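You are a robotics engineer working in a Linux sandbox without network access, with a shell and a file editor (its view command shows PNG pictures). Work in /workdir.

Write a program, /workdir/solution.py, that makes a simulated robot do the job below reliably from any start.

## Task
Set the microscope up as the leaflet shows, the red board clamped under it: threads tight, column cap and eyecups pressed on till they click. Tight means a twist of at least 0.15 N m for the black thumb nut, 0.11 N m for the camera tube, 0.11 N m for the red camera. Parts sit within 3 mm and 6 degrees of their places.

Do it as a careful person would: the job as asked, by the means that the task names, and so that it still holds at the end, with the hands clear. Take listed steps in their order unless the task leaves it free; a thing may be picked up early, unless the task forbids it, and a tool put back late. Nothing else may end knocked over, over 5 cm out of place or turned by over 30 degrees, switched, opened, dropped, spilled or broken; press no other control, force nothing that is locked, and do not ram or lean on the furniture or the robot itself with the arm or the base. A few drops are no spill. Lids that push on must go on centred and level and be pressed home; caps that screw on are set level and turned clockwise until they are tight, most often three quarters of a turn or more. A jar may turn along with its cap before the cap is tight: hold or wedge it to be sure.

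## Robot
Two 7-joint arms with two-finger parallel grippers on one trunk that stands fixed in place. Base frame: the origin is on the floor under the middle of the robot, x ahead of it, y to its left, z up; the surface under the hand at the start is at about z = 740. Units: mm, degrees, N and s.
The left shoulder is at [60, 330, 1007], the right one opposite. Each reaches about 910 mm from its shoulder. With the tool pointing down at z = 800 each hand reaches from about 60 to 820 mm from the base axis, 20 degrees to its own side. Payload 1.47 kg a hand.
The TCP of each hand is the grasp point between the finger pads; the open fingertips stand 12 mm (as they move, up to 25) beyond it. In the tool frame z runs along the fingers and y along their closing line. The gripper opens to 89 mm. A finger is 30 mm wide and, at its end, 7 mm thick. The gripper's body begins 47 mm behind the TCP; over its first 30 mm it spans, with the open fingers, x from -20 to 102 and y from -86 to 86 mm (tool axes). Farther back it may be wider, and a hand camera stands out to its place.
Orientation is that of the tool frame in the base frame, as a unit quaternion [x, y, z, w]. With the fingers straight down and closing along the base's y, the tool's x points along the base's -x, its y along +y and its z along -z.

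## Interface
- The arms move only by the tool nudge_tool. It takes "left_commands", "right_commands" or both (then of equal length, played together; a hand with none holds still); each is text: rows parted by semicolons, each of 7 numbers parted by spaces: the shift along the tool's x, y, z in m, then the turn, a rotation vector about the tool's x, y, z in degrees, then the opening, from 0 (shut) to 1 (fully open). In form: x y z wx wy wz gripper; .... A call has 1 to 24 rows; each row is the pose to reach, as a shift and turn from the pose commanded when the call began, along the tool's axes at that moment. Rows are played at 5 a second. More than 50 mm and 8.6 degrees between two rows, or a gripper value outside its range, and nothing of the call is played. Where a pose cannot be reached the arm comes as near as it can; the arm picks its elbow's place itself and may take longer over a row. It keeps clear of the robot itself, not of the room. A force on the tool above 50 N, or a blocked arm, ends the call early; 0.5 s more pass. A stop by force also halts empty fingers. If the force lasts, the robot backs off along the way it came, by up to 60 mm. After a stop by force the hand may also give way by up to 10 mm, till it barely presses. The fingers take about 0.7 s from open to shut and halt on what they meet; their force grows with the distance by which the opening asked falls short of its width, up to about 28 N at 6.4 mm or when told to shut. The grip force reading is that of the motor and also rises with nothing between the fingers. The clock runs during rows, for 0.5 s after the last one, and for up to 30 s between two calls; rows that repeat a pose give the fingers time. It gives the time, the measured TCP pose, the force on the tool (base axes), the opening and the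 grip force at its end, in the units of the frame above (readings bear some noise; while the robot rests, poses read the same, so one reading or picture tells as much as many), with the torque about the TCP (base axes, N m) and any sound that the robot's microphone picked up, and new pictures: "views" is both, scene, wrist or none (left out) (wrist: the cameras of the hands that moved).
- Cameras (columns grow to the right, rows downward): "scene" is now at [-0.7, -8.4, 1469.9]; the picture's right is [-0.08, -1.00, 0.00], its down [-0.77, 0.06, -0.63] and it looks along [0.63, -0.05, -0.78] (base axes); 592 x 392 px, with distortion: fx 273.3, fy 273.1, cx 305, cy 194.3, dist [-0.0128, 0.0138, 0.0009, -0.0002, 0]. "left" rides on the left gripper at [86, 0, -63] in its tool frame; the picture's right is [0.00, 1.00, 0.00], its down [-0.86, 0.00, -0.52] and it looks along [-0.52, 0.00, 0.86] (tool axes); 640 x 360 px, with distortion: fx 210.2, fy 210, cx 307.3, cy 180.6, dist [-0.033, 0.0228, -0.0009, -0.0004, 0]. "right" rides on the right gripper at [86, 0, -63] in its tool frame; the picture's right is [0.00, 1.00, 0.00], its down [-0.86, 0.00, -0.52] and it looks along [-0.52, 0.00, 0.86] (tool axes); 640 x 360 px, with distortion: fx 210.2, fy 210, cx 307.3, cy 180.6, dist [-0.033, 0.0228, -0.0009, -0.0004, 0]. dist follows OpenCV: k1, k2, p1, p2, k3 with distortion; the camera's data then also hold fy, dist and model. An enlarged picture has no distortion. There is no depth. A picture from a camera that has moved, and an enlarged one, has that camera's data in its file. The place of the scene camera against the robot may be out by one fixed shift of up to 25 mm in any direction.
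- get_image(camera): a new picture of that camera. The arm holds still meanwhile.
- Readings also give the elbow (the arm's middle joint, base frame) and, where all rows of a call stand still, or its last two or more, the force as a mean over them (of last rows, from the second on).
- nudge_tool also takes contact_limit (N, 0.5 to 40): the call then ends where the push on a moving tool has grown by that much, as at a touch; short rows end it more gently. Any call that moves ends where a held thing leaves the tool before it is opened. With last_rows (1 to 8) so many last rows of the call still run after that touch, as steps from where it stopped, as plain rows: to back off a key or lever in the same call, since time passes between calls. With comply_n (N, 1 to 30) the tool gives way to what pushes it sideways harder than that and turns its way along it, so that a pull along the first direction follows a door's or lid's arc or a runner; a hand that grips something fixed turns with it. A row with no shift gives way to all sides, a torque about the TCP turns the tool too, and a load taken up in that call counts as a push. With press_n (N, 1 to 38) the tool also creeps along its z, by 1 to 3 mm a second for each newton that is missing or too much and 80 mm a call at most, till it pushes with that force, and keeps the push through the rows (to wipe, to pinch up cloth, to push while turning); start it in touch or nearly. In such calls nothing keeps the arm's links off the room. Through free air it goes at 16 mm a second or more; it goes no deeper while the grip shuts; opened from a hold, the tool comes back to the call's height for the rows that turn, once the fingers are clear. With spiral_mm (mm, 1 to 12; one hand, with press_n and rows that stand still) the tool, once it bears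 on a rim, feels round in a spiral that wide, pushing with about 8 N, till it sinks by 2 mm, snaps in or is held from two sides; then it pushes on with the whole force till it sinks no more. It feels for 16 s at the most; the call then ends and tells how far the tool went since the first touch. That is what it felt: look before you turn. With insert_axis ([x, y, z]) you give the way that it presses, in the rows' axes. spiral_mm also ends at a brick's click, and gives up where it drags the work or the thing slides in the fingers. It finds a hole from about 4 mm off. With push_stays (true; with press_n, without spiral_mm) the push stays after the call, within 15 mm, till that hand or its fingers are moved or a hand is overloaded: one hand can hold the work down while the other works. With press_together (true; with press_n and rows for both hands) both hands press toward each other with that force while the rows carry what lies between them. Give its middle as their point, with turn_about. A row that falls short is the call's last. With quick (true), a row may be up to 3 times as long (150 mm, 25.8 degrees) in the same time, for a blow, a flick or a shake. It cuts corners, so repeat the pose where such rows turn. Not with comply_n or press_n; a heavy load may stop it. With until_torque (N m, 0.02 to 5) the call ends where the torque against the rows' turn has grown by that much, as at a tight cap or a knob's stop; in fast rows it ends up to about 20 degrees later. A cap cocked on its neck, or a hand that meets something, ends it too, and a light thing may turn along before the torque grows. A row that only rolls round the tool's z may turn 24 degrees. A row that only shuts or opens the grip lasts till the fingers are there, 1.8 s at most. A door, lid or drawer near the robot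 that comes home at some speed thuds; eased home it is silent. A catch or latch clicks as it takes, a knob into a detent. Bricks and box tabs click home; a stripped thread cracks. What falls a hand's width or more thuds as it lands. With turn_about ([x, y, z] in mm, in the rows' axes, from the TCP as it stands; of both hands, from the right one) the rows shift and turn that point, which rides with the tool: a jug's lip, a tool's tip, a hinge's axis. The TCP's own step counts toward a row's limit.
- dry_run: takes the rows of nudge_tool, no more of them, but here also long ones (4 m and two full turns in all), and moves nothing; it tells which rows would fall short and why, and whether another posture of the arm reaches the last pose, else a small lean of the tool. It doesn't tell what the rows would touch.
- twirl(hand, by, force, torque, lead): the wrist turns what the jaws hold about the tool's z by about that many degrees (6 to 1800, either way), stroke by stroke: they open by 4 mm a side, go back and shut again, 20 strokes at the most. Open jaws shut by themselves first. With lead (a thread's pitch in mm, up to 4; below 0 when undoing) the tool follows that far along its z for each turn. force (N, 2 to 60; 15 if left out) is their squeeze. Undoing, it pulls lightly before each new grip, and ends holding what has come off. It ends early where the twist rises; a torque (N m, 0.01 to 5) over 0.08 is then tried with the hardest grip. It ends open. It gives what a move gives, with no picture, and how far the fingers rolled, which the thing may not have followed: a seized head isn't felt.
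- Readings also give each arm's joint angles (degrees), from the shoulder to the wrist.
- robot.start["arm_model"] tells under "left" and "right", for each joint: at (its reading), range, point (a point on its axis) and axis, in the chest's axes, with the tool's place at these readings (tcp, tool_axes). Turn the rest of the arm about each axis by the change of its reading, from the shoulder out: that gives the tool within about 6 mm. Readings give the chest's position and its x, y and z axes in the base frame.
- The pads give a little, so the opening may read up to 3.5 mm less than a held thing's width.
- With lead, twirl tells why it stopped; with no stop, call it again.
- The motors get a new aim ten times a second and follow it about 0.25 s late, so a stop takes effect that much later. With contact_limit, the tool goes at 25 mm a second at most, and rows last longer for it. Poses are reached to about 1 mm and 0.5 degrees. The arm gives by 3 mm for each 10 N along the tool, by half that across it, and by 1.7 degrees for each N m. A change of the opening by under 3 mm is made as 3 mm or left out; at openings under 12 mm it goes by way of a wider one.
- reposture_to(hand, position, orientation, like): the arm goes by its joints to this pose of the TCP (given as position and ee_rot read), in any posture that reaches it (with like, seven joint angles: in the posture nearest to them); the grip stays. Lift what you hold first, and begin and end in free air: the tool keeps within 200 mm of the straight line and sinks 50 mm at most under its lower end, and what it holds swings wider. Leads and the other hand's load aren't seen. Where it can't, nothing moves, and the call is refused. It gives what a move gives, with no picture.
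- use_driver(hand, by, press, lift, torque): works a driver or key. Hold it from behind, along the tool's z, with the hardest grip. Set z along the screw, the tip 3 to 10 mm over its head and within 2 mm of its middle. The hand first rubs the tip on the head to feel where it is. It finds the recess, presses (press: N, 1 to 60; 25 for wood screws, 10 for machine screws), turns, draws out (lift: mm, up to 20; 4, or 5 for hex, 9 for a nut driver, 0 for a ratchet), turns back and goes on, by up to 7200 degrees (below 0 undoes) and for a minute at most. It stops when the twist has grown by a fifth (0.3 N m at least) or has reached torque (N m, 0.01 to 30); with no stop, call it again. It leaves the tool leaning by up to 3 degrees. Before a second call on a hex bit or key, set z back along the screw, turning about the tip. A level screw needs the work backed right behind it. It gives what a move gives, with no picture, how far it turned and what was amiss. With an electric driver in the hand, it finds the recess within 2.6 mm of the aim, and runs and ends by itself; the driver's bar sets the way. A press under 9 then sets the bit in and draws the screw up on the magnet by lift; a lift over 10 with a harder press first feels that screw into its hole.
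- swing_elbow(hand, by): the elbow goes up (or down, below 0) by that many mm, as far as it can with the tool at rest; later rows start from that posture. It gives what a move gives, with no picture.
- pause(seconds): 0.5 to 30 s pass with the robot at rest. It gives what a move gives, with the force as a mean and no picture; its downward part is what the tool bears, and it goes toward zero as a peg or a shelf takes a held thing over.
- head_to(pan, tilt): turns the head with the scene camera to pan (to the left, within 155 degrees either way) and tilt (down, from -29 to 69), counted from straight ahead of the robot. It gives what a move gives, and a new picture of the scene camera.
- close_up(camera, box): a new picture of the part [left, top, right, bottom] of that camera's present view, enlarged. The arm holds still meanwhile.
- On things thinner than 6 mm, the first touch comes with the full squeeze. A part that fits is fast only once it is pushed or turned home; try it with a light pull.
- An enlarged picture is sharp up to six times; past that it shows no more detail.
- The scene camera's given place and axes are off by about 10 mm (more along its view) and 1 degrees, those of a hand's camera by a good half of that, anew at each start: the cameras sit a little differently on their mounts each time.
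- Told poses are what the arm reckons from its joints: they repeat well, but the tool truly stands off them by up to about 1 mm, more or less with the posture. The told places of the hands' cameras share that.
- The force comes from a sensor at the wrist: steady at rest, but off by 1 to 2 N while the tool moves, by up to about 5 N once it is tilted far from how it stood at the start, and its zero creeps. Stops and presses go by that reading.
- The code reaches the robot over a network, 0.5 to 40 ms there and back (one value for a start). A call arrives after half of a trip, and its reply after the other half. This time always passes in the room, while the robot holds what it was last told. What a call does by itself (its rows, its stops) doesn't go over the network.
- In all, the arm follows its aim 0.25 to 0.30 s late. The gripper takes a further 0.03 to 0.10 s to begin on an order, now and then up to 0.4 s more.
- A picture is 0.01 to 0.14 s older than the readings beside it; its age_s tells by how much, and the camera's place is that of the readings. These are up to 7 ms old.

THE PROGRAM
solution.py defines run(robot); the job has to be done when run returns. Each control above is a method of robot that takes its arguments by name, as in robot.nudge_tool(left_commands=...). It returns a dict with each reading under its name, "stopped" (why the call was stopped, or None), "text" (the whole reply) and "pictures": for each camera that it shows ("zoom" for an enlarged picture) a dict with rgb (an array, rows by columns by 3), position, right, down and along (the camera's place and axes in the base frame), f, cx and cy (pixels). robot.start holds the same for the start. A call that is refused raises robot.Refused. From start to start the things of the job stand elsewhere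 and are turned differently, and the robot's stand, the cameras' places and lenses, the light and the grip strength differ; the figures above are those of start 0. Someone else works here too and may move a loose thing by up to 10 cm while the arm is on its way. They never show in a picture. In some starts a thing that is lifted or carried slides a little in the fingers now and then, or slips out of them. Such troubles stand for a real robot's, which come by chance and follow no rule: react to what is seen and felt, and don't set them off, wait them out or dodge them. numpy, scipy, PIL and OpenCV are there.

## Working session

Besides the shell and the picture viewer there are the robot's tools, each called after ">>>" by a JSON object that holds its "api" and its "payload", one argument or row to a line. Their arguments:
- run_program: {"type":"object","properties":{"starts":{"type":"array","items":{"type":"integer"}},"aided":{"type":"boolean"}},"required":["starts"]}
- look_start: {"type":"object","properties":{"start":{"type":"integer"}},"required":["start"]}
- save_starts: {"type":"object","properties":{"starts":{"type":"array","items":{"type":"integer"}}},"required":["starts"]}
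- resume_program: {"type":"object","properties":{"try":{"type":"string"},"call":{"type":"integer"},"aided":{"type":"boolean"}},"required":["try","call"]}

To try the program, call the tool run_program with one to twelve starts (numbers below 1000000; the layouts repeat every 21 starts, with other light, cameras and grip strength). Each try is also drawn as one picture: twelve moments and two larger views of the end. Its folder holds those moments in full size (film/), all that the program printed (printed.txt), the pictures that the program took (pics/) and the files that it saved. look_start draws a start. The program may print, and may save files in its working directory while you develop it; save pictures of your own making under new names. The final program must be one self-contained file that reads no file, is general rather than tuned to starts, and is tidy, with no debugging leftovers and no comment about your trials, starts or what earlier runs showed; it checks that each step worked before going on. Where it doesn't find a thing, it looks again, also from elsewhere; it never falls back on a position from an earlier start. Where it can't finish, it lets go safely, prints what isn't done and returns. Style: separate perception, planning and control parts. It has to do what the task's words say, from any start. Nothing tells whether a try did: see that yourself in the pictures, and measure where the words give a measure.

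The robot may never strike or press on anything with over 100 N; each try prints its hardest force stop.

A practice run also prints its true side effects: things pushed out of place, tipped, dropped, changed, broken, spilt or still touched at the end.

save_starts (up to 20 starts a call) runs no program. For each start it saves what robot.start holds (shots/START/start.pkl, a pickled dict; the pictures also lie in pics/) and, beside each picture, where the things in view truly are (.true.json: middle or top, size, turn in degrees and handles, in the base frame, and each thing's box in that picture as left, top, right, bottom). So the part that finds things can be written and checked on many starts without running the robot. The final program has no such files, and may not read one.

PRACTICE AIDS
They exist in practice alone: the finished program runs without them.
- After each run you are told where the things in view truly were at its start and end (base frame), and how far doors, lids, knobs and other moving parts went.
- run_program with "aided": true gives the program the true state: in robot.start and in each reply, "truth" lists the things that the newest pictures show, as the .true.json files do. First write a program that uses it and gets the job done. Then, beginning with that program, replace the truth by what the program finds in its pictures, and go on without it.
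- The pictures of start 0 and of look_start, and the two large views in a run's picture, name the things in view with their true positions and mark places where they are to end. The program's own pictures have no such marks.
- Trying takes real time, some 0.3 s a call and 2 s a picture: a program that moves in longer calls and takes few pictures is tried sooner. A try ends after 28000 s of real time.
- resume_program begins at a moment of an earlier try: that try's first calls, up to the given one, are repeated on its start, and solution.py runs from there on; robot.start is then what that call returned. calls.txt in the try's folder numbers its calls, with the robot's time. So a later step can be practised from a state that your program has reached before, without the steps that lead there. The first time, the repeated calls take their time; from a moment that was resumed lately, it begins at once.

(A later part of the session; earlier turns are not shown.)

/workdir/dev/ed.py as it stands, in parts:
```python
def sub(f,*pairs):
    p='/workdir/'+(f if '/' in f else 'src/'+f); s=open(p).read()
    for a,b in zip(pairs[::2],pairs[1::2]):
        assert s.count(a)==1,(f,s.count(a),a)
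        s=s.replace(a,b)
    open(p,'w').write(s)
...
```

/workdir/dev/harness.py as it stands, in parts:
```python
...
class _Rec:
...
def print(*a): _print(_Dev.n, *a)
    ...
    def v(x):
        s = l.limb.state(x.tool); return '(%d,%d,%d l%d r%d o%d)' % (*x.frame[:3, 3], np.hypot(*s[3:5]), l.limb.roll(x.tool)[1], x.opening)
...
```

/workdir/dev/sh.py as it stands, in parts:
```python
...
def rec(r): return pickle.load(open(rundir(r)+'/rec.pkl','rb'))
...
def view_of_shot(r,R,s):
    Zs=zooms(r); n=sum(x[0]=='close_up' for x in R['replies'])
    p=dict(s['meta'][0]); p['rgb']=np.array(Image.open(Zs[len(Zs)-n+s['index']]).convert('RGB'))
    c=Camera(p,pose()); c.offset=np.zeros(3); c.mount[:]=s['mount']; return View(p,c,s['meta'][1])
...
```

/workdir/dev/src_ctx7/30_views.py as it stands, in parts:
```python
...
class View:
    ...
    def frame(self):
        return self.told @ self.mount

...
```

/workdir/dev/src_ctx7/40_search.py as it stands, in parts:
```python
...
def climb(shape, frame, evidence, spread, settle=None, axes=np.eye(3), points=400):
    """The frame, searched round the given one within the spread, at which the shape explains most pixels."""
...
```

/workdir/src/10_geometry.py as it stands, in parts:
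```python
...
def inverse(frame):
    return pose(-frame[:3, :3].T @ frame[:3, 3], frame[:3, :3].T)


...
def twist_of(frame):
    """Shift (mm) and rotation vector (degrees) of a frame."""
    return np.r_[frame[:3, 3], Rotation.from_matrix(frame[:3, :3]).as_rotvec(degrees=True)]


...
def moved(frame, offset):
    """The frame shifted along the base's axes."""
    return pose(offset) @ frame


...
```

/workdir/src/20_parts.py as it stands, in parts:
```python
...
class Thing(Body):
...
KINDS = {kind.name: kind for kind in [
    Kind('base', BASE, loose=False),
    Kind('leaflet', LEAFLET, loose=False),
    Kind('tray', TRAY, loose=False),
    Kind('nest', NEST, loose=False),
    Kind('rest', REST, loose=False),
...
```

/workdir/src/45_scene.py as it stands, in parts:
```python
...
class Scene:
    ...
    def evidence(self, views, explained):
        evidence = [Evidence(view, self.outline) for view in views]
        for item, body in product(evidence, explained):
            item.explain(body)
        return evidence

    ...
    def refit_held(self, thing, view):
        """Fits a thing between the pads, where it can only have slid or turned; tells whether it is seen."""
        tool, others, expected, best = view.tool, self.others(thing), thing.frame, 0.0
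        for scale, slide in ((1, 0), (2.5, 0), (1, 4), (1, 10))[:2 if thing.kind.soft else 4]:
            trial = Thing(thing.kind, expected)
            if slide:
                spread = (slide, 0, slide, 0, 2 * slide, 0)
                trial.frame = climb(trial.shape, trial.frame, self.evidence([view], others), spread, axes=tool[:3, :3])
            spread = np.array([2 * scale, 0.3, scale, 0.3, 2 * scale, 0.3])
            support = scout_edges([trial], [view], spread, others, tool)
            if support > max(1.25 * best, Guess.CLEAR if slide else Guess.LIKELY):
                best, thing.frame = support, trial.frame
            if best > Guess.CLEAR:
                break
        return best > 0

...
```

```bash
cd /workdir; cat src/10_geometry.py; sed -n 1,207p src/20_parts.py
```

```text
from contextlib import suppress
from copy import copy
from dataclasses import dataclass, field, replace
from functools import cached_property, lru_cache
from itertools import product

import cv2
import numpy as np
from scipy.spatial import ConvexHull, cKDTree
from scipy.spatial.transform import Rotation

# =====================================================================================
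# Geometry
# =====================================================================================

X, Y, Z = np.eye(3)


def unit(v):
    v = np.asarray(v, float)
    return v / np.maximum(np.linalg.norm(v, axis=-1, keepdims=True), 1e-9)


def pose(position=(0, 0, 0), rotation=None):
    matrix = np.eye(4)
    matrix[:3, 3] = position
    if rotation is not None:
        matrix[:3, :3] = rotation
    return matrix


def shift(x=0.0, y=0.0, z=0.0):
    return pose((x, y, z))


def turn(axis, degrees):
    return pose(rotation=Rotation.from_rotvec(unit(axis) * degrees, degrees=True).as_matrix())


def inverse(frame):
    return pose(-frame[:3, :3].T @ frame[:3, 3], frame[:3, :3].T)


def carry(frame, points):
    """The points, given in the frame, in the axes that the frame is given in."""
    return np.asarray(points, float) @ frame[:3, :3].T + frame[:3, 3]


def twist_of(frame):
    """Shift (mm) and rotation vector (degrees) of a frame."""
    return np.r_[frame[:3, 3], Rotation.from_matrix(frame[:3, :3]).as_rotvec(degrees=True)]


def frame_of(twist):
    return pose(twist[:3], Rotation.from_rotvec(twist[3:], degrees=True).as_matrix())


def gap(first, second):
    """Distance and angle between two frames."""
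    twist = twist_of(inverse(first) @ second)
    return np.linalg.norm(twist[:3]), np.linalg.norm(twist[3:])


def angle_between(a, b):
    return np.degrees(np.arccos(np.clip(unit(a) @ unit(b), -1, 1)))


def heading(vector):
    return np.degrees(np.arctan2(vector[1], vector[0]))


def moved(frame, offset):
    """The frame shifted along the base's axes."""
    return pose(offset) @ frame


def level_with(frame, model):
    """The frame shifted along the model's z to the model's height."""
    return moved(frame, model[:3, 2] * ((model - frame)[:3, 3] @ model[:3, 2]))


def blend(first, second, share):
    return first @ frame_of(twist_of(inverse(first) @ second) * share)


def aligned(frame, direction):
    """The frame turned the shortest way so that its z points along the direction."""
    axis = np.cross(frame[:3, 2], direction) + 1e-6 * frame[:3, 1]
    swing = turn(axis, angle_between(frame[:3, 2], direction))
    return pose(frame[:3, 3], swing[:3, :3] @ frame[:3, :3])


def inside(outline, points):
    """How far each point lies inside the convex outline, seen from above."""
    sides = ConvexHull(outline[:, :2]).equations
    return -(points[..., :2] @ sides[:, :2].T + sides[:, 2]).max(axis=-1)


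@dataclass
class Solid:
    """A prism along its z whose section is a rectangle with round corners."""
    paint: str
    half: tuple
    low: float
    high: float
    corner: float = 0.0
    fillet: float = 0.0
    bore: float = 0.0
    flare: float = 0.0
    frame: np.ndarray = field(default_factory=pose)
    round_bore: bool = False
    crisp: bool = True

    def outline(self, half, corner, spacing):
        """Points and outward normals all round a section."""
        points, normals = [], []
        for quarter in range(4):
            out, side = turn(Z, 90 * quarter)[:3, :2].T
            reach, width = half[quarter % 2], half[1 - quarter % 2] - corner
            count = int(round(2 * width / spacing))
            for along in (np.arange(count) + 0.5) / max(count, 1) * 2 - 1:
                points.append(out * reach + side * width * along)
                normals.append(out)
            count = int(round(corner * np.pi / 2 / spacing))
            for angle in (np.arange(count) + 0.5) / max(count, 1) * np.pi / 2:
                normals.append(out * np.cos(angle) + side * np.sin(angle))
                points.append(out * (reach - corner) + side * width + corner * normals[-1])
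        return np.reshape(points, (-1, 3)), np.reshape(normals, (-1, 3))

    def edges(self, spacing):
        """Rows of point, normals of the two faces that meet there, radius, and whether it is a dark outer edge."""
        dark = self.paint == 'dark'
        rows = []
        for level, up, grown in ((self.low, -1, 0.0), (self.high, 1, self.flare)):
            half = np.add(self.half, grown)
            for point, out in zip(*self.outline(half, max(self.corner + grown, 0), spacing)):
                inset = point + Z * level - self.fillet * (out + up * Z)
                rows.append([*inset, *out, *(up * Z), self.fillet, dark])
            if self.bore:
                bore = self.bore + grown
                for point, out in zip(*self.outline((bore, bore), bore * self.round_bore, spacing)):
                    rows.append([*(point + Z * level), *-out, *(up * Z), 0.0, False])
        count = int(round((self.high - self.low - 2 * self.fillet) / spacing))
        for sx, sy, step in product((1, -1), (1, -1), range(count)):
            share = (step + 0.5) / count
            level = self.low + self.fillet + share * (self.high - self.low - 2 * self.fillet)
            x, y = np.subtract(self.half, self.corner) * (sx, sy)
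            rows.append([x, y, level, *(sx * X), *(sy * Y), self.corner + self.flare * share, dark])
        return self.placed(np.reshape(rows, (-1, 11)), 2)

    def skin(self, spacing):
        """Rows of point and outward normal, spread evenly over the surface."""
        rows = []
        count = int(round((self.high - self.low) / spacing))
        for share in (np.arange(count) + 0.5) / max(count, 1):
            level, grown = Z * (self.low + share * (self.high - self.low)), self.flare * share
            points, out = self.outline(np.add(self.half, grown), max(self.corner + grown, 0), spacing)
            rows.append(np.c_[points + level, out])
            if self.bore:
                bore = self.bore + grown
                points, out = self.outline((bore, bore), bore * self.round_bore, spacing)
                rows.append(np.c_[points + level, -out])
        for level, up, grown in ((self.low, -1, 0.0), (self.high, 1, self.flare)):
            counts = [max(1, int(round(2 * (h + grown) / spacing))) for h in self.half]
            axes = [((np.arange(n) + 0.5) / n * 2 - 1) * (h + grown) for n, h in zip(counts, self.half)]
            rows.append([[x, y, level, 0, 0, up] for x, y in product(*axes)])
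        return self.placed(np.vstack(rows), 1)

    def corners(self):
        """Points whose convex hull is that of the solid."""
        ways = unit([(np.cos(angle), np.sin(angle), 0) for angle in np.radians(np.arange(7.5, 360, 15))])
        middles = np.sign(ways) * (*np.subtract(self.half, self.corner), 0)
        if not self.corner:
            ways = np.sign(ways)
        rims = [middles + ways * (self.corner + grown) + Z * level
                for level, grown in ((self.low, 0), (self.high, self.flare))]
        return carry(self.frame, np.unique(np.vstack(rims), axis=0))

    def placed(self, rows, directions):
        rows[:, :3] = carry(self.frame, rows[:, :3])
        for k in range(3, 3 + 3 * directions, 3):
            rows[:, k:k + 3] = rows[:, k:k + 3] @ self.frame[:3, :3].T
        return rows


def block(paint, length, width, low, high, x=0.0, y=0.0, frame=None, **more):
    frame = shift(x, y) if frame is None else frame
    return Solid(paint, (length / 2, width / 2), low, high, frame=frame, **more)


def drum(paint, diameter, low, high, **more):
    return block(paint, diameter, diameter, low, high, corner=diameter / 2, round_bore=True, **more)


class Shape:
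    """A union of solids, with its distance field, its edges and its surface."""

    def __init__(self, solids, spacing=3.0):
        self.solids, self.spacing = solids, spacing
        into = np.array([inverse(s.frame @ shift(z=(s.low + s.high) / 2)) for s in solids], np.float32)
        self.axes, self.origins = into[:, :3, :3].transpose(1, 0, 2), into[:, :3, 3].T
        self.sizes = np.array([(*s.half, (s.high - s.low) / 2, s.corner, s.fillet, s.bore, s.flare, s.round_bore)
                               for s in solids], np.float32).T

    def distance(self, points):
        """Signed distance of each point from the surface."""
        points = np.asarray(points, np.float32)
        x, y, z = (points @ self.axes[k].T + self.origins[k] for k in range(3))
        half_x, half_y, half_z, corner, fillet, bore, flare, round_bore = self.sizes
        grown = flare * np.clip(z / (2 * half_z) + 0.5, 0, 1)
        x, y = np.abs(x), np.abs(y)
        wall = self.beyond(x - half_x + corner, y - half_y + corner) - corner - grown
        outer = self.beyond(wall + fillet, np.abs(z) - half_z + fillet) - fillet
        hole = bore + grown - np.where(round_bore, np.sqrt(x * x + y * y), np.maximum(x, y))
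        return np.where(bore > 0, np.maximum(outer, hole), outer).min(axis=-1)

    @staticmethod
    def beyond(a, b):
        return np.sqrt(np.maximum(a, 0) ** 2 + np.maximum(b, 0) ** 2) + np.minimum(np.maximum(a, b), 0)

    @cached_property
    def edges(self):
        return np.vstack([s.edges(self.spacing) for s in self.solids if s.crisp])

    @cached_property
    def skin(self):
        """Points, normals and paints of the outer surface."""
        rows = [s.skin(self.spacing) for s in self.solids]
        paints = np.repeat([s.paint for s in self.solids], [len(r) for r in rows])
        points, normals = np.hsplit(np.vstack(rows), 2)
        outer = (self.distance(points + 0.4 * normals) > 0.2) & (self.distance(points) < 1.0)
        return points[outer], normals[outer], paints[outer]

    @cached_property
    def centre(self):
        return (self.skin[0].min(axis=0) + self.skin[0].max(axis=0)) / 2

    @cached_property
    def radius(self):
        return np.linalg.norm(self.skin[0] - self.centre, axis=1).max() + self.spacing / 2

    @cached_property
    def hull(self):
        points = np.vstack([solid.corners() for solid in self.solids])
        return points[ConvexHull(points).vertices]

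    def stable_ups(self):
        """The directions, in its own frame, that point up when it lies on a face of its hull."""
        grid = np.random.default_rng(0).uniform(self.hull.min(axis=0), self.hull.max(axis=0), (20000, 3))
        middle = grid[self.distance(grid) < 0].mean(axis=0)
        hull = ConvexHull(self.hull, qhull_options='QJ')
        for corners, out in zip(self.hull[hull.simplices], hull.equations[:, :3]):
            spans = np.cross(corners - middle, np.roll(corners, 1, axis=0) - middle) @ out
            if spans.min() * spans.max() >= 0 and abs(spans.sum()) > 20:
                yield -out

    def hides(self, points, eye):
        """Which of the points the shape hides from the eye, all in its own frame."""
        rays = unit(eye - points)
        nearest = np.einsum('ij,ij->i', self.centre - points, rays)
        miss = np.linalg.norm(points + rays * nearest[:, None] - self.centre, axis=1)
        end = np.minimum(nearest + self.radius, np.linalg.norm(eye - points, axis=1))
        way = np.maximum(nearest - self.radius, 0.5)
        hidden = np.zeros(len(points), bool)
        going = np.flatnonzero((miss < self.radius) & (way < end))
        while len(going):
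            room = self.distance(points[going] + rays[going] * way[going, None])
            hidden[going] = room < 0
            way[going] += np.maximum(room, 0.8 + 0.06 * way[going].clip(max=30))
            going = going[(room >= 0) & (way[going] < end[going])]
        return hidden


@dataclass(eq=False)
class Body:
    """A shape at a place."""
    shape: Shape
    frame: np.ndarray

    @property
    def centre(self):
        return carry(self.frame, self.shape.centre)

    def distance(self, points):
        return self.shape.distance(carry(inverse(self.frame), points))

    def hides(self, points, eye):
        into = inverse(self.frame)
        return self.shape.hides(carry(into, points), carry(into, eye))
# =====================================================================================
# The things: shapes in mm, each with its origin under its axis and x toward the column
# =====================================================================================

TABLE = 740.0
TOPS = TABLE + np.array([0, 6, 13, 20])
SIDES = (1, -1)
CORNERS = list(product(SIDES, SIDES))

DECK, COLUMN_X, COLUMN_TOP, SOCKET_Y, STUD_Y = 20.0, 97.0, 216.0, 96.0, 44.0
PORT = shift(17.4, 0, 62)
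MOUTHS = [shift(-46.7, 31 * side, 81.7) @ turn(Y, -30) for side in SIDES]

BASE = Shape([
    block('pale', 190, 240, 3.5, DECK, x=35, corner=16),
    block('pale', 48, 48, DECK, 27, x=COLUMN_X),
    block('pale', 42, 42, 27, 30, x=COLUMN_X),
    block('metal', 26, 26, 30, COLUMN_TOP, x=COLUMN_X, fillet=1),
    *(solid for a, b in CORNERS for solid in (
        block('dark', 3, 16, DECK, 24.7, x=29 * a, y=56.5 * b),
        block('dark', 16, 3, DECK, 24.7, x=18.5 * a, y=67 * b),
        block('dark', 3.4, 25, DECK, 35.7, x=14.7 * b, y=SOCKET_Y * a),
        block('dark', 25, 3.4, DECK, 35.7, y=SOCKET_Y * a + 14.7 * b)))], spacing=4)
HOLDER = Shape([
    block('blue', 52, 128, 0, 14, fillet=0.8),
    *(drum('metal', 6, 14, 35, y=STUD_Y * a, fillet=1) for a in SIDES),
    *(block('blue', 2, 9, 14, 20.3, x=9.5 * a, y=56 * b) for a, b in CORNERS)])
BOARD = Shape([
    block('red', 34, 62, 0, 1.8, corner=3),
    block('dark', 14, 14, 1.8, 3.2, y=13),
    block('metal', 22, 22, 1.8, 4, y=-9, corner=1.5)], spacing=2)
CLAMP = Shape([
    block('metal', 16, 34, 0, 8, fillet=0.8, bore=4, round_bore=True),
    drum('dark', 8, 1, 7, crisp=False)], spacing=2)
NUT = Shape([drum('dark', 17, 0, 3.8, bore=3.2), drum('dark', 24, 3.8, 13, bore=3.2, fillet=0.8)], spacing=2)
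SLEEVE = Shape([block('dark', 38, 38, 0, 110, bore=15.3, fillet=0.4), block('dark', 33, 33, 2.2, 107.8, bore=13.5)])
ARM = Shape([
    block('pale', 52, 52, 0, 60, bore=15.2, fillet=0.6),
    block('pale', 38, 40.5, 9, 31, x=-45, fillet=0.6),
    drum('dark', 74, 12.4, 31, x=-COLUMN_X, bore=27.4, fillet=0.6),
    *(drum('dark', 34, 26.7, 40.6, frame=shift(-41, 0, 16.4) @ turn(X, 90 * a), fillet=1.2) for a in SIDES),
    *(block('pale', 11, 3.8, 31, 39, x=-54.6, y=9.2 * a) for a in SIDES)])
CAP = Shape([block('dark', 34, 34, 0, 14), block('dark', 34, 34, 14, 16, flare=-2)], spacing=2)
ZOOM = Shape([
    drum('dark', 47.5, 0, 9.4, fillet=0.8),
    drum('pale', 54, 9.4, 49, fillet=3),
    drum('pale', 65.5, 49, 54, fillet=0.8),
    drum('dark', 56.4, 54, 86),
    block('pale', 46, 46, 86, 107.5, bore=18.8, fillet=0.3),
    block('red', 16, 9.4, 49, 53, x=38, fillet=0.5)])
HEAD = Shape([
    block('pale', 34, 34, 0, 19, x=2.6, fillet=1),
    block('pale', 61, 54, 19, 58, x=9, corner=6, fillet=6),
    block('pale', 31, 98, 22, 37, x=-27.3, corner=7, fillet=7),
    drum('dark', 30, -4, 0, frame=PORT),
    drum('metal', 20, 0, 7, frame=PORT, fillet=1.2),
    *(drum('dark', 30, -24.4, 0, frame=mouth, bore=12.5) for mouth in MOUTHS),
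    *(drum('pale', 34.4, -44.4, -24.4, frame=mouth, fillet=1) for mouth in MOUTHS)])
EYEPIECE = Shape([
    drum('metal', 23, 0, 20, fillet=1.2),
    drum('dark', 30, 20, 24.4),
    drum('pale', 30, 24.4, 26.4),
    drum('dark', 30, 26.4, 42, fillet=0.5),
    drum('dark', 24, 42, 47.8, fillet=1.4),
    drum('glass', 17, 47.8, 48)], spacing=2)
EYECUP = Shape([drum('dark', 31, 0, 14, flare=2.5, bore=13)], spacing=2)
TUBE = Shape([drum('dark', 29, 0, 35, fillet=0.6), drum('metal', 20, 35, 41.5, fillet=1.2)], spacing=2)
CAMERA = Shape([
    drum('metal', 30, 0, 7.3),
    block('red', 41.6, 41.6, 7.3, 43),
    block('red', 46, 41.6, 9.5, 40.8),
    block('red', 41.6, 46, 9.5, 40.8)])
LAMP = Shape([
    block('metal', 24, 24, 0, 38, corner=0.5),
    drum('dark', 6.6, 38, 75),
    drum('dark', 6.6, 0, 20, frame=shift(z=75) @ turn(Y, 45), crisp=False),
    drum('dark', 18, -10, 10, frame=shift(25, 0, 80) @ turn(Y, 124), fillet=2)], spacing=2)

TRAY = Shape([block('grey', 137, 290, 0, 6), *(drum('grey', 5, 6, 15, x=-34, y=y) for y in (63, 119))], spacing=4)
NEST = Shape([
    block('grey', 128, 108, 0, 6),
    block('dark', 36, 36, 6, 6.5, x=22, crisp=False),
    *(block('grey', 8.7, 35, 6, 23, frame=shift(22) @ turn(Z, side) @ shift(22)) for side in range(0, 360, 90))],
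    spacing=4)
REST = Shape([block('grey', 190, 95, 0, 6), block('grey', 30, 77, 6, 19, x=-46)], spacing=4)
LEAFLET = Shape([
    block('print', 3, 414, 0, 315, frame=turn(Y, 19)),
    block('print', 120, 414, 0, 150, frame=turn(Y, 19) @ shift(61.5), crisp=False)], spacing=6)


@dataclass(eq=False)
class Kind:
    name: str
    shape: Shape
    symmetry: int = 1
    loose: bool = True
    perches: tuple = (3,)
    tilts: tuple = (0,)
    reversible: bool = False
    soft: bool = False

    ROUND = 24

    @property
    def turns(self):
        """The turns about z that leave it looking the same."""
        return [turn(Z, 360 * k / self.symmetry) for k in range(self.symmetry)]

    @cached_property
    def rests(self):
        """Its stable attitudes on a level top, upright first, as frames under its centre."""
        ups = [Z]
        for up in self.shape.stable_ups() if self.loose else ():
            if min(angle_between(one, other) for one in self.alike(up) for other in ups) > 20:
                ups.append(up)
        tipped = [inverse(aligned(pose(), up)) for up in ups]
        lowest = [carry(tip, self.shape.hull)[:, 2].min() if self.loose else 0.0 for tip in tipped]
        middle = self.shape.skin[0].mean(axis=0)
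        return [shift(*-carry(tip, middle)[:2], -low) @ tip for tip, low in zip(tipped, lowest)]

    @cached_property
    def ups(self):
        """All the directions, in its own frame, that point up in a stable attitude."""
        return np.array([up for rest in self.rests for up in self.alike(rest[2, :3])])

    def alike(self, direction):
        return [carry(spin, direction * (1, side, side)) for spin in self.turns for side in SIDES[:1 + self.reversible]]

    def levelled(self, frame):
        """The frame turned about the thing's middle into the nearest stable attitude."""
        up, middle = frame[:3, :3] @ self.ups[(self.ups @ frame[2, :3]).argmax()], pose(carry(frame, self.shape.centre))
        return middle @ inverse(aligned(pose(), up)) @ inverse(middle) @ frame

    def unrest(self, frame):
        """By how many degrees it is out of the nearest stable attitude."""
        return gap(frame, self.levelled(frame))[1]

    def righted(self, frame):
        """The same place: with z up if the thing is the same upside down, and with y level if it is round."""
        if self.reversible and frame[2, 2] < 0:
            frame = frame @ pose(self.shape.centre) @ turn(X, 180) @ pose(-self.shape.centre)
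        return frame @ turn(Z, heading(frame[2])) if self.symmetry == self.ROUND else frame

    def oddness(self, frame):
        """By how many degrees its tilt differs from the ways in which it mostly lies."""
        return np.abs(np.subtract(self.tilts, angle_between(frame[:3, 2], Z))).min()

    def nearest(self, frame, model):
        """The frame for the same place that is most like the model."""
        if self.reversible and frame[:3, 2] @ model[:3, 2] < 0:
            frame = frame @ pose(self.shape.centre) @ turn(X, 180) @ pose(-self.shape.centre)
        if self.symmetry == self.ROUND:
            return frame @ turn(Z, heading(model[:3, 0] @ frame[:3, :3]))
        return min((frame @ spin for spin in self.turns), key=lambda like: gap(like, model)[1])

    def apart(self, first, second):
        """Distance and angle between two of its places, whichever way it is turned."""
        distance = np.linalg.norm(carry(first, self.shape.centre) - carry(second, self.shape.centre))
        if self.symmetry == self.ROUND:
            return distance, angle_between(first[:3, 2], second[:3, 2])
        return distance, min(gap(first @ spin, second)[1] for spin in self.turns)


class Thing(Body):
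    def __init__(self, kind, frame):
        super().__init__(kind.shape, frame)
        self.kind = kind


KINDS = {kind.name: kind for kind in [
    Kind('base', BASE, loose=False),
    Kind('leaflet', LEAFLET, loose=False),
    Kind('tray', TRAY, loose=False),
    Kind('nest', NEST, loose=False),
    Kind('rest', REST, loose=False),
    Kind('holder', HOLDER, 2),
    Kind('board', BOARD, perches=(2, 13)),
    Kind('clamp', CLAMP, 2, perches=(2, 13), reversible=True),
    Kind('nut', NUT, Kind.ROUND),
    Kind('sleeve', SLEEVE, 4, reversible=True),
    Kind('arm', ARM),
    Kind('cap', CAP, 4),
    Kind('zoom', ZOOM),
    Kind('head', HEAD, tilts=(0, 34)),
    Kind('eyepiece', EYEPIECE, Kind.ROUND),
    Kind('eyecup', EYECUP, Kind.ROUND, soft=True),
    Kind('tube', TUBE, Kind.ROUND, tilts=(0, 90)),
    Kind('camera', CAMERA, 4),
    Kind('lamp', LAMP)]}

HAND_CAMERA = shift(86.17, 0, -62.26) @ turn(Y, -31.13) @ turn(Z, 90)
WIDEST = 88.8


def fingertip(width):
    """How far the fingertips stand beyond the TCP at this opening."""
    return np.sqrt(55 ** 2 - (width / 2 - 8.93) ** 2) - 29.74


def finger_solids(width):
    solids = []
    for side in SIDES:
        pad = shift(0, side * width / 2, fingertip(width)) @ turn(X, -90 * side)
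        solids += [block('dark', 29.3, 38, 0, 1.95, frame=pad @ shift(y=20.1 * side), corner=3),
                   block('dark', 32, 40, 1.95, 6.9, frame=pad @ shift(y=20 * side), corner=3.9),
                   block('dark', 17.9, 36, 6.9, 11.7, frame=pad @ shift(y=25.4 * side), corner=4)]
    return solids
```

```bash
cd /workdir/runs; ls | tail -32 | tr '\n' ' '; echo; grep -H " held " 01[5-9]*/log.txt | python3 -c "
import sys,re
for l in sys.stdin:
    m=re.search(r'held (\w+) \(([^)]*)\) q\(([^)]*)\)',l); v=[float(x) for x in m.group(2).split()]
    if m.group(1)=='False' or max(abs(v[0]),abs(v[2]))>2.5 or abs(v[4])>3.5: print(l.strip()[:170])
"; grep -c " held " 01[5-9]*/log.txt | tr '\n' ' '
```

```text
008_start13 008_start14 008_start15 008_start16 008_start17 008_start18 008_start19 009_start1 010_start1 011_start1 012_start0 013_start0 013_start1 014_start0 014_start1 015_start1 016_start1 017_start0 017_start1 017_start8 017_start9 018_start0 018_start1 018_start2 018_start3 018_start4 018_start5 018_start8 018_start9 019_start0 019_start1 019_start5 
017_start0/log.txt: held True (14.4 -0.1 -24.6 0.0 -9.4 -0.1) q(0.24 0.26 0.32) shot 15
017_start0/log.txt: held True (-4.1 0.0 4.5 0.0 4.4 -0.1) q(0.29 0.42 0.43) shot 21
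015_start1/log.txt:0 016_start1/log.txt:0 017_start0/log.txt:13 017_start1/log.txt:14 017_start8/log.txt:13 017_start9/log.txt:12 018_start0/log.txt:32 018_start1/log.txt:25 018_start2/log.txt:30 018_start3/log.txt:43 018_start4/log.txt:25 018_start5/log.txt:22 018_start8/log.txt:2 018_start9/log.txt:11 019_start0/log.txt:24 019_start1/log.txt:18 019_start5/log.txt:22 Traceback (most recent call last):
  File "<string>", line 4, in <module>
    m=re.search(r'held (\w+) \(([^)]*)\) q\(([^)]*)\)',l); v=[float(x) for x in m.group(2).split()]
                                                                                ^^^^^^^
AttributeError: 'NoneType' object has no attribute 'group'
```

```bash
cd /workdir/runs; ls 018_start0; grep -il "slid" */printed.txt */calls.txt 2>/dev/null | head; grep -H " held " 01[7-9]*/log.txt | python3 -c "
import sys,re
for l in sys.stdin:
    m=re.search(r'held (\w+) \(([^)]*)\) q\(([^)]*)\)',l)
    if not m: continue
    v=[float(x) for x in m.group(2).split()]; q=[float(x) for x in m.group(3).split()]
    if m.group(1)=='False' or max(abs(v[0]),abs(v[2]))>2.5 or abs(v[4])>3.5 or max(q)<.45: print(l.strip()[:170])
"
```

```text
calls.txt
film
film.png
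log.txt
pics
printed.txt
rec.pkl
solution.py
018_start3/printed.txt
017_start0/log.txt: held True (14.4 -0.1 -24.6 0.0 -9.4 -0.1) q(0.24 0.26 0.32) shot 15
017_start0/log.txt: held True (-4.1 0.0 4.5 0.0 4.4 -0.1) q(0.29 0.42 0.43) shot 21
017_start0/log.txt: held True (-1.1 -0.1 1.0 0.1 -0.0 -0.1) q(0.43 0.26 0.29) shot 27
017_start1/log.txt: held True (25.0 0.1 15.2 -0.0 -36.3 0.0) q(0.37 0.40 0.33) shot 14
017_start1/log.txt: held True (-0.8 -0.1 1.5 -0.3 0.3 -0.2) q(0.44 0.43 0.44) shot 20
017_start1/log.txt: held True (-2.8 -0.0 0.4 0.1 1.4 -0.0) q(0.71) shot 141
017_start1/log.txt: held True (-2.7 0.0 0.4 -0.1 0.7 0.1) q(0.74) shot 161
017_start8/log.txt: held True (-0.5 -0.0 1.9 -0.1 -3.6 0.1) q(0.50 0.18 0.15) shot 84
017_start8/log.txt: held True (-2.2 -0.0 0.6 -0.1 -0.5 0.2) q(0.30 0.31 0.12) shot 87
018_start0/log.txt: held True (-0.7 -0.1 3.1 0.1 1.8 -0.2) q(0.62) shot 36
018_start0/log.txt: held True (0.4 -0.2 1.6 0.0 1.4 -0.0) q(0.38 0.38 0.25 0.25) shot 144
018_start0/log.txt: held True (-0.2 -0.0 0.1 0.0 -0.9 -0.0) q(0.29 0.31 0.27 0.29) shot 150
018_start0/log.txt: held True (-4.1 0.1 -0.1 0.1 1.3 -0.1) q(0.71) shot 204
018_start0/log.txt: held False (-0.0 0.0 0.0 -0.0 0.0 0.0) q(0.06 0.09 0.19 0.00) shot 232
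018_start0/log.txt: held False (-0.0 0.0 0.0 0.0 -0.0 0.0) q(0.08 0.10 0.00 0.00) shot 259
018_start0/log.txt: held True (-0.5 -0.1 1.2 0.0 0.6 -0.0) q(0.36 0.38 0.22 0.22) shot 282
018_start0/log.txt: held False (-0.0 0.0 0.0 0.0 -0.0 -0.0) q(0.09 0.11 0.16 0.00) shot 321
018_start0/log.txt: held False (0.0 -0.0 0.0 -0.0 0.0 0.0) q(0.08 0.11 0.00 0.00) shot 348
018_start0/log.txt: held True (-0.6 -0.0 0.3 0.0 0.2 -0.0) q(0.36 0.36 0.31 0.11) shot 371
018_start0/log.txt: held True (1.4 -0.2 27.6 0.1 -55.7 -0.1) q(0.35 0.36 0.48 0.43) shot 385
018_start1/log.txt: held True (0.1 0.3 -0.4 -0.1 0.1 0.1) q(0.41 0.44 0.37 0.28) shot 61
018_start1/log.txt: held True (0.4 0.0 0.7 -0.1 -0.0 -0.3) q(0.43 0.43 0.43 0.42) shot 64
018_start2/log.txt: held True (1.1 -0.2 2.1 -0.5 0.6 0.1) q(0.37 0.43 0.32 0.21) shot 91
018_start2/log.txt: held True (0.6 0.0 -0.6 -0.1 -0.0 -0.0) q(0.32 0.37 0.31 0.11) shot 110
018_start2/log.txt: held True (-0.3 0.1 0.8 -0.0 -0.0 -0.0) q(0.37 0.39 0.32 0.40) shot 163
018_start2/log.txt: held True (2.2 0.1 0.2 -0.0 -0.3 -0.0) q(0.22 0.21 0.21 0.31) shot 281
018_start2/log.txt: held True (3.8 0.3 2.1 -0.1 -5.2 -0.0) q(0.26 0.34 0.17 0.14) shot 284
018_start2/log.txt: held True (1.9 0.1 0.5 -0.1 1.0 -0.0) q(0.24 0.23 0.24 0.24) shot 307
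018_start2/log.txt: held True (0.1 0.1 0.1 -0.0 -0.2 -0.0) q(0.27 0.29 0.17 0.17) shot 310
018_start3/log.txt: held True (0.4 -0.0 -3.8 0.0 7.6 -0.1) q(0.36 0.55) shot 71
018_start3/log.txt: held True (2.5 -0.0 -5.4 -0.0 7.1 -0.0) q(0.40 0.59) shot 124
018_start3/log.txt: held True (8.7 -0.1 -4.9 0.1 -0.5 -0.0) q(0.48 0.59) shot 155
018_start3/log.txt: held True (1.0 0.0 0.4 0.0 4.2 -0.0) q(0.47 0.64) shot 181
018_start3/log.txt: held True (-0.9 0.1 -0.2 -0.1 -0.7 0.1) q(0.36 0.35 0.20 0.07) shot 195
018_start3/log.txt: held False (0.0 0.0 0.0 -0.0 0.0 0.0) q(0.09 0.09 0.23 0.29) shot 216
018_start3/log.txt: held True (-0.2 0.0 3.6 0.0 -0.1 0.0) q(0.29 0.35 0.33 0.18) shot 243
018_start3/log.txt: held False (0.0 0.0 0.0 -0.0 -0.0 -0.0) q(0.12 0.13 0.22 0.00) shot 282
018_start3/log.txt: held False (0.0 -0.0 0.0 -0.0 0.0 -0.0) q(0.18 0.18 0.20 0.00) shot 305
018_start3/log.txt: held False (0.0 0.0 -0.0 0.0 0.0 -0.0) q(0.18 0.19 0.31 0.00) shot 332
018_start3/log.txt: held False (0.0 0.0 0.0 0.0 0.0 0.0) q(0.19 0.20 0.24 0.00) shot 359
018_start3/log.txt: held True (4.4 -0.0 1.4 0.0 2.6 0.0) q(0.33 0.33 0.35 0.00) shot 382
018_start4/log.txt: held True (-0.5 0.1 0.6 -0.0 0.3 -0.0) q(0.40 0.43 0.23 0.18) shot 107
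018_start4/log.txt: held True (-1.1 0.1 1.1 -0.0 0.5 0.0) q(0.37 0.40 0.25 0.29) shot 221
018_start5/log.txt: held True (-1.0 0.1 -0.8 -0.1 -0.3 -0.1) q(0.32 0.33 0.06 0.13) shot 109
018_start5/log.txt: held True (-0.8 0.0 0.7 -0.0 0.5 0.0) q(0.39 0.40 0.27 0.00) shot 162
018_start5/log.txt: held True (-0.3 0.0 0.6 -0.0 0.4 -0.0) q(0.40 0.40 0.34 0.38) shot 169
018_start9/log.txt: held True (2.2 -0.0 -3.5 -0.0 -0.1 -0.0) q(0.46 0.73) shot 192
019_start0/log.txt: held True (-7.5 -0.1 -2.0 0.0 -1.1 0.0) q(0.12 0.21 0.00 0.00) shot 14
019_start0/log.txt: held True (-1.0 0.0 0.7 -0.0 0.2 -0.0) q(0.37 0.39 0.27 0.29) shot 15
019_start0/log.txt: held True (-0.3 -0.1 0.3 0.0 -0.1 0.0) q(0.34 0.34 0.17 0.21) shot 16
019_start0/log.txt: held True (-0.3 0.1 0.3 -0.0 -0.2 -0.0) q(0.37 0.38 0.25 0.34) shot 17
019_start0/log.txt: held False (0.0 -0.0 0.0 0.0 0.0 0.0) q(0.01 0.04 0.00 0.00) shot 20
019_start0/log.txt: held True (-1.0 -0.1 -0.1 0.0 -0.1 -0.0) q(0.28 0.28 0.25 0.22) shot 21
019_start0/log.txt: held True (0.0 -0.1 -0.0 0.0 0.0 0.0) q(0.32 0.32 0.17 0.18) shot 22
019_start0/log.txt: held True (-0.2 -0.0 0.1 -0.0 -0.1 0.0) q(0.29 0.29 0.25 0.21) shot 23
019_start0/log.txt: held False (0.0 0.0 -0.0 -0.0 0.0 0.0) q(0.15 0.16 0.27 0.00) shot 26
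019_start0/log.txt: held True (-0.6 0.0 0.6 -0.0 0.5 -0.0) q(0.29 0.30 0.24 0.15) shot 27
019_start0/log.txt: held True (-0.4 0.0 0.4 -0.0 -0.1 -0.0) q(0.31 0.32 0.16 0.15) shot 28
019_start0/log.txt: held True (-0.2 0.0 0.3 -0.0 -0.2 -0.0) q(0.32 0.32 0.14 0.23) shot 29
019_start0/log.txt: held False (-0.0 -0.0 0.0 -0.0 0.0 0.0) q(0.05 0.05 0.17 0.00) shot 32
019_start0/log.txt: held True (-0.6 0.0 0.2 -0.0 0.4 -0.0) q(0.32 0.33 0.30 0.29) shot 33
019_start0/log.txt: held True (-0.1 -0.0 0.1 0.0 0.0 0.0) q(0.28 0.28 0.21 0.20) shot 34
019_start0/log.txt: held True (-0.2 -0.0 0.2 0.0 -0.1 0.0) q(0.32 0.33 0.32 0.25) shot 35
019_start0/log.txt: held False (-0.0 -0.0 0.0 0.0 -0.0 0.0) q(0.12 0.14 0.24 0.00) shot 38
019_start0/log.txt: held True (-0.8 0.0 0.8 -0.0 0.5 0.0) q(0.32 0.34 0.19 0.25) shot 39
019_start0/log.txt: held True (-0.3 0.0 0.3 -0.0 -0.2 -0.0) q(0.35 0.36 0.17 0.13) shot 40
019_start0/log.txt: held True (-0.4 0.0 0.4 -0.0 -0.2 -0.0) q(0.34 0.35 0.17 0.19) shot 41
019_start0/log.txt: held False (0.0 0.0 0.0 0.0 0.0 0.0) q(0.05 0.06 0.04 0.00) shot 44
019_start0/log.txt: held True (0.0 -0.1 -0.0 0.0 0.1 0.0) q(0.37 0.37 0.18 0.20) shot 46
019_start1/log.txt: held False (-0.0 -0.0 0.0 -0.0 0.0 -0.0) q(0.03 0.03 0.00 0.00) shot 36
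019_start1/log.txt: held True (-1.9 -0.0 0.5 0.0 0.4 -0.0) q(0.35 0.37 0.32 0.34) shot 37
019_start1/log.txt: held True (-0.2 -0.0 0.3 -0.0 0.0 0.0) q(0.38 0.39 0.33 0.18) shot 39
019_start1/log.txt: held False (0.0 -0.0 0.0 0.0 -0.0 -0.0) q(0.02 0.02 0.02 0.00) shot 42
019_start1/log.txt: held True (-2.1 0.1 -0.3 -0.0 0.5 -0.0) q(0.33 0.34 0.24 0.26) shot 43
019_start1/log.txt: held True (-0.7 0.1 0.3 -0.0 0.7 -0.0) q(0.38 0.38 0.26 0.00) shot 44
019_start1/log.txt: held True (0.0 0.1 -0.2 -0.0 0.5 -0.0) q(0.36 0.36 0.23 0.24) shot 45
019_start1/log.txt: held False (0.0 0.0 0.0 -0.0 -0.0 0.0) q(0.03 0.03 0.00 0.00) shot 48
019_start1/log.txt: held True (-1.6 0.0 0.3 -0.0 0.6 0.0) q(0.32 0.32 0.27 0.22) shot 49
019_start1/log.txt: held True (-0.2 0.0 0.4 -0.0 -0.2 -0.0) q(0.38 0.39 0.26 0.00) shot 50
019_start1/log.txt: held True (-0.3 0.0 0.2 -0.0 -0.0 -0.0) q(0.33 0.33 0.28 0.18) shot 51
019_start1/log.txt: held False (0.0 -0.0 -0.0 -0.0 -0.0 -0.0) q(0.04 0.07 0.16 0.00) shot 54
019_start1/log.txt: held False (0.0 -0.0 0.0 0.0 -0.0 0.0) q(0.06 0.06 0.16 0.00) shot 55
019_start1/log.txt: held False (0.0 -0.0 0.0 0.0 0.0 -0.0) q(0.04 0.06 0.00 0.00) shot 58
019_start1/log.txt: held True (-1.7 0.1 0.3 -0.0 0.6 -0.0) q(0.31 0.33 0.25 0.14) shot 59
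019_start1/log.txt: held True (-0.4 0.0 0.5 -0.0 -0.2 -0.0) q(0.37 0.39 0.25 0.00) shot 60
019_start1/log.txt: held True (-0.3 0.0 0.4 -0.0 0.1 -0.0) q(0.33 0.34 0.29 0.20) shot 61
019_start5/log.txt: held False (0.0 0.0 0.0 0.0 0.0 0.0) q(0.15 0.17 0.20 0.23) shot 14
019_start5/log.txt: held True (-0.4 0.0 0.8 -0.0 0.3 0.0) q(0.37 0.39 0.32 0.29) shot 15
019_start5/log.txt: held True (-0.5 -0.0 0.5 0.0 -0.4 -0.0) q(0.41 0.41 0.25 0.00) shot 16
019_start5/log.txt: held True (-0.2 -0.0 0.3 -0.0 -0.1 0.0) q(0.41 0.40 0.34 0.35) shot 17
019_start5/log.txt: held False (0.0 -0.0 -0.0 0.0 0.0 0.0) q(0.03 0.05 0.00 0.00) shot 20
019_start5/log.txt: held True (-0.5 0.0 0.6 -0.0 0.4 0.0) q(0.32 0.34 0.18 0.11) shot 21
019_start5/log.txt: held True (-0.3 -0.0 0.3 0.0 0.0 0.0) q(0.30 0.30 0.19 0.00) shot 22
019_start5/log.txt: held True (-21.1 -0.0 26.5 0.0 -19.5 0.0) q(0.34 0.35 0.44 0.41) shot 23
019_start5/log.txt: held False (-0.0 -0.0 0.0 -0.0 -0.0 -0.0) q(0.05 0.08 0.21 0.00) shot 26
019_start5/log.txt: held True (-0.3 -0.0 0.7 0.0 0.3 -0.0) q(0.35 0.37 0.25 0.23) shot 27
019_start5/log.txt: held True (-0.2 0.0 0.2 -0.0 -0.3 -0.0) q(0.33 0.34 0.19 0.00) shot 28
019_start5/log.txt: held True (-0.3 0.0 0.4 -0.0 0.1 -0.0) q(0.36 0.37 0.26 0.33) shot 29
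019_start5/log.txt: held False (0.0 -0.0 -0.0 0.0 0.0 -0.0) q(0.04 0.05 0.04 0.00) shot 33
019_start5/log.txt: held True (-0.4 -0.0 0.4 0.0 0.4 0.0) q(0.28 0.28 0.14 0.26) shot 34
019_start5/log.txt: held True (-0.2 0.0 0.2 -0.0 0.1 0.0) q(0.29 0.30 0.36 0.00) shot 35
019_start5/log.txt: held True (-0.2 0.0 0.2 -0.0 -0.1 -0.0) q(0.28 0.28 0.19 0.25) shot 36
019_start5/log.txt: held False (-0.0 0.0 0.0 -0.0 -0.0 -0.0) q(0.03 0.04 0.03 0.00) shot 39
019_start5/log.txt: held True (-1.2 -0.1 0.8 0.0 0.1 0.0) q(0.42 0.44 0.39 0.41) shot 40
019_start5/log.txt: held True (-0.5 -0.0 0.5 0.0 -0.3 0.0) q(0.38 0.39 0.24 0.00) shot 41
```

```bash
cd /workdir/dev; cat > /tmp/e4.py <<'EOF'
from ed import *
sub('45_scene','''        for scale, slide in ((1, 0), (2.5, 0), (1, 4), (1, 10))[:2 if thing.kind.soft else 4]:
            trial = Thing(thing.kind, expected)
            if slide:
                spread = (slide, 0, slide, 0, 2 * slide, 0)
                trial.frame = climb(trial.shape, trial.frame, self.evidence([view], others), spread, axes=tool[:3, :3])
''','''        for scale, slide in ((1, 0), (2.5, 0), (1, 3), (2, 8), (2, 14), (2, 20), (2, 26))[:2 if thing.kind.soft else None]:
            trial = Thing(thing.kind, moved(expected, slide * tool[:3, 2]))
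            if slide == 3:
                trial.frame = climb(trial.shape, trial.frame, self.evidence([view], others), (4, 0, 4, 0, 8, 0), axes=tool[:3, :3])
''')
EOF
cat ed.py; PYTHONPATH=. python3 /tmp/e4.py; cat > h1.py <<'EOF'
from sh import *
import time
for r in sys.argv[1:]:
  R=rec(r)
  for i,s in enumerate(R['shots']):
    if s['tag'].startswith('held') and 'eyecup' not in s['tag']:
        v=view_of_shot(r,R,s); v.camera.table_colour=s['colour']; sc=Scene(); sc.things=[Thing(KINDS[n],f) for n,f in s['others']]
        t=Thing(KINDS[s['things'][0][0]],s['prior']); f=t.frame.copy(); qs=[]
        old=scout_edges
        def scout_edges(*a):
            qs.append(old(*a)); return qs[-1]
        t0=time.time(); ok=sc.refit_held(t,v); scout_edges=old
        tw=twist_of(inverse(v.tool)@t.frame@inverse(f)@v.tool)
        if len(qs)>1: print(r,i,t.kind.name,ok,tw[[0,2,4]].round(1),np.round(qs,2),'%.1fs'%(time.time()-t0))
EOF
export OMP_NUM_THREADS=1 OPENBLAS_NUM_THREADS=1; python3 h1.py 018_start0 018_start1 018_start2 018_start3 018_start4 018_start5 018_start9
```

```text
def sub(f,*pairs):
    p='/workdir/'+(f if '/' in f else 'src/'+f); s=open(p).read()
    for a,b in zip(pairs[::2],pairs[1::2]):
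        assert s.count(a)==1,(f,s.count(a),a)
        s=s.replace(a,b)
    open(p,'w').write(s)
def between(f,a,b,new):
    "replace from a up to (not including) b"
    p='/workdir/'+(f if '/' in f else 'src/'+f); s=open(p).read()
    assert s.count(a)==1,(f,s.count(a),a)
    i=s.index(a); j=s.index(b,i+len(a)) if b else len(s)
    open(p,'w').write(s[:i]+new+s[j:])Traceback (most recent call last):
  File "/tmp/e4.py", line 2, in <module>
    sub('45_scene','''        for scale, slide in ((1, 0), (2.5, 0), (1, 4), (1, 10))[:2 if thing.kind.soft else 4]:
    ~~~^^^^^^^^^^^^^^^^^^^^^^^^^^^^^^^^^^^^^^^^^^^^^^^^^^^^^^^^^^^^^^^^^^^^^^^^^^^^^^^^^^^^^^^^^^^^^^^^^^^^^^^^^^^^^
                trial = Thing(thing.kind, expected)
                ^^^^^^^^^^^^^^^^^^^^^^^^^^^^^^^^^^^
    ...<6 lines>...
                    trial.frame = climb(trial.shape, trial.frame, self.evidence([view], others), (4, 0, 4, 0, 8, 0), axes=tool[:3, :3])
                    ^^^^^^^^^^^^^^^^^^^^^^^^^^^^^^^^^^^^^^^^^^^^^^^^^^^^^^^^^^^^^^^^^^^^^^^^^^^^^^^^^^^^^^^^^^^^^^^^^^^^^^^^^^^^^^^^^^^
    ''')
    ^^^^
  File "/workdir/dev/ed.py", line 2, in sub
    p='/workdir/'+(f if '/' in f else 'src/'+f); s=open(p).read()
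                                                   ~~~~^^^
FileNotFoundError: [Errno 2] No such file or directory: '/workdir/src/45_scene'
```

```bash
cd /workdir/dev; sed -i "s/'45_scene'/'45_scene.py'/" /tmp/e4.py; PYTHONPATH=. python3 /tmp/e4.py; cat > h1.py <<'EOF'
from sh import *
import time, lib
old=lib.scout_edges
def se(*a):
    qs.append(old(*a)); return qs[-1]
lib.scout_edges=se
for r in sys.argv[1:]:
  R=rec(r)
  for i,s in enumerate(R['shots']):
    if s['tag'].startswith('held') and 'eyecup' not in s['tag']:
        v=view_of_shot(r,R,s); v.camera.table_colour=s['colour']; sc=Scene(); sc.things=[Thing(KINDS[n],f) for n,f in s['others']]
        t=Thing(KINDS[s['things'][0][0]],s['prior']); f=t.frame.copy(); qs=[]
        t0=time.time(); ok=sc.refit_held(t,v)
        tw=twist_of(inverse(v.tool)@t.frame@inverse(f)@v.tool)
        if len(qs)>1: print(r,i,t.kind.name,ok,tw[[0,2,4]].round(1),np.round(qs,2),'%.1fs'%(time.time()-t0))
EOF
export OMP_NUM_THREADS=1 OPENBLAS_NUM_THREADS=1; python3 h1.py 018_start0 018_start1 018_start2 018_start3 018_start4 018_start5 018_start9
```

```text
018_start0 144 arm True [0.4 1.6 1.4] [0.38 0.38 0.25 0.41 0.17 0.16 0.17] 1.5s
018_start0 150 cap True [-0.2  0.1 -0.9] [0.29 0.31 0.32 0.26 0.2  0.12 0.1 ] 0.9s
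018_start0 385 camera True [-4.2 22.8  0.9] [0.21 0.22 0.21 0.37 0.45 0.62] 0.7s
018_start1 41 nut True [-0.5  0.3  0. ] [0.45 0.47 0.36 0.25 0.33 0.25 0.11] 0.5s
018_start1 61 tube True [ 0.1 -0.4  0.1] [0.41 0.44 0.37 0.43 0.25 0.09 0.18] 0.7s
018_start1 64 arm True [ 0.4  0.7 -0. ] [0.43 0.43 0.43 0.43 0.15 0.14 0.1 ] 0.9s
018_start1 70 cap True [-1.5  1.1  0. ] [0.46 0.47 0.38 0.45 0.26 0.16 0.21] 0.7s
018_start1 143 head True [-1.7 -0.6 -0.1] [0.49 0.49 0.31 0.31 0.19 0.27 0.26] 1.1s
018_start1 175 head True [-2.  -0.8  0.7] [0.49 0.5  0.57 0.29 0.18 0.27 0.28] 0.9s
018_start2 91 arm True [1.1 2.1 0.6] [0.37 0.43 0.21 0.42 0.19 0.2  0.13] 1.1s
018_start2 110 head True [ 0.6 -0.6 -0. ] [0.32 0.37 0.29 0.17 0.13 0.16 0.13] 0.7s
018_start3 71 cap True [ 0.4 -3.8  7.6] [0.36 0.55] 0.1s
018_start3 124 cap True [ 2.5 -5.4  7.1] [0.4  0.59] 0.1s
018_start3 155 cap True [ 2.1 -3.4  3.6] [0.48 0.59 0.63] 0.4s
018_start3 181 cap True [1.  0.4 4.2] [0.47 0.64] 0.1s
018_start3 195 head True [-0.9 -0.2 -0.7] [0.36 0.35 0.35 0.18 0.18 0.13 0.16] 0.7s
018_start4 67 arm True [-1.   1.7 -1.1] [0.47 0.47 0.38 0.47 0.2  0.12 0.12] 0.7s
018_start5 102 zoom True [-0.2 -0.6 -0. ] [0.49 0.49 0.33 0.25 0.24 0.25 0.24] 1.0s
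018_start5 109 head True [-1.  -0.8 -0.3] [0.32 0.33 0.34 0.16 0.14 0.16 0.14] 1.0s
018_start9 192 sleeve True [ 2.2 -3.5 -0.1] [0.46 0.73] 0.1s
```

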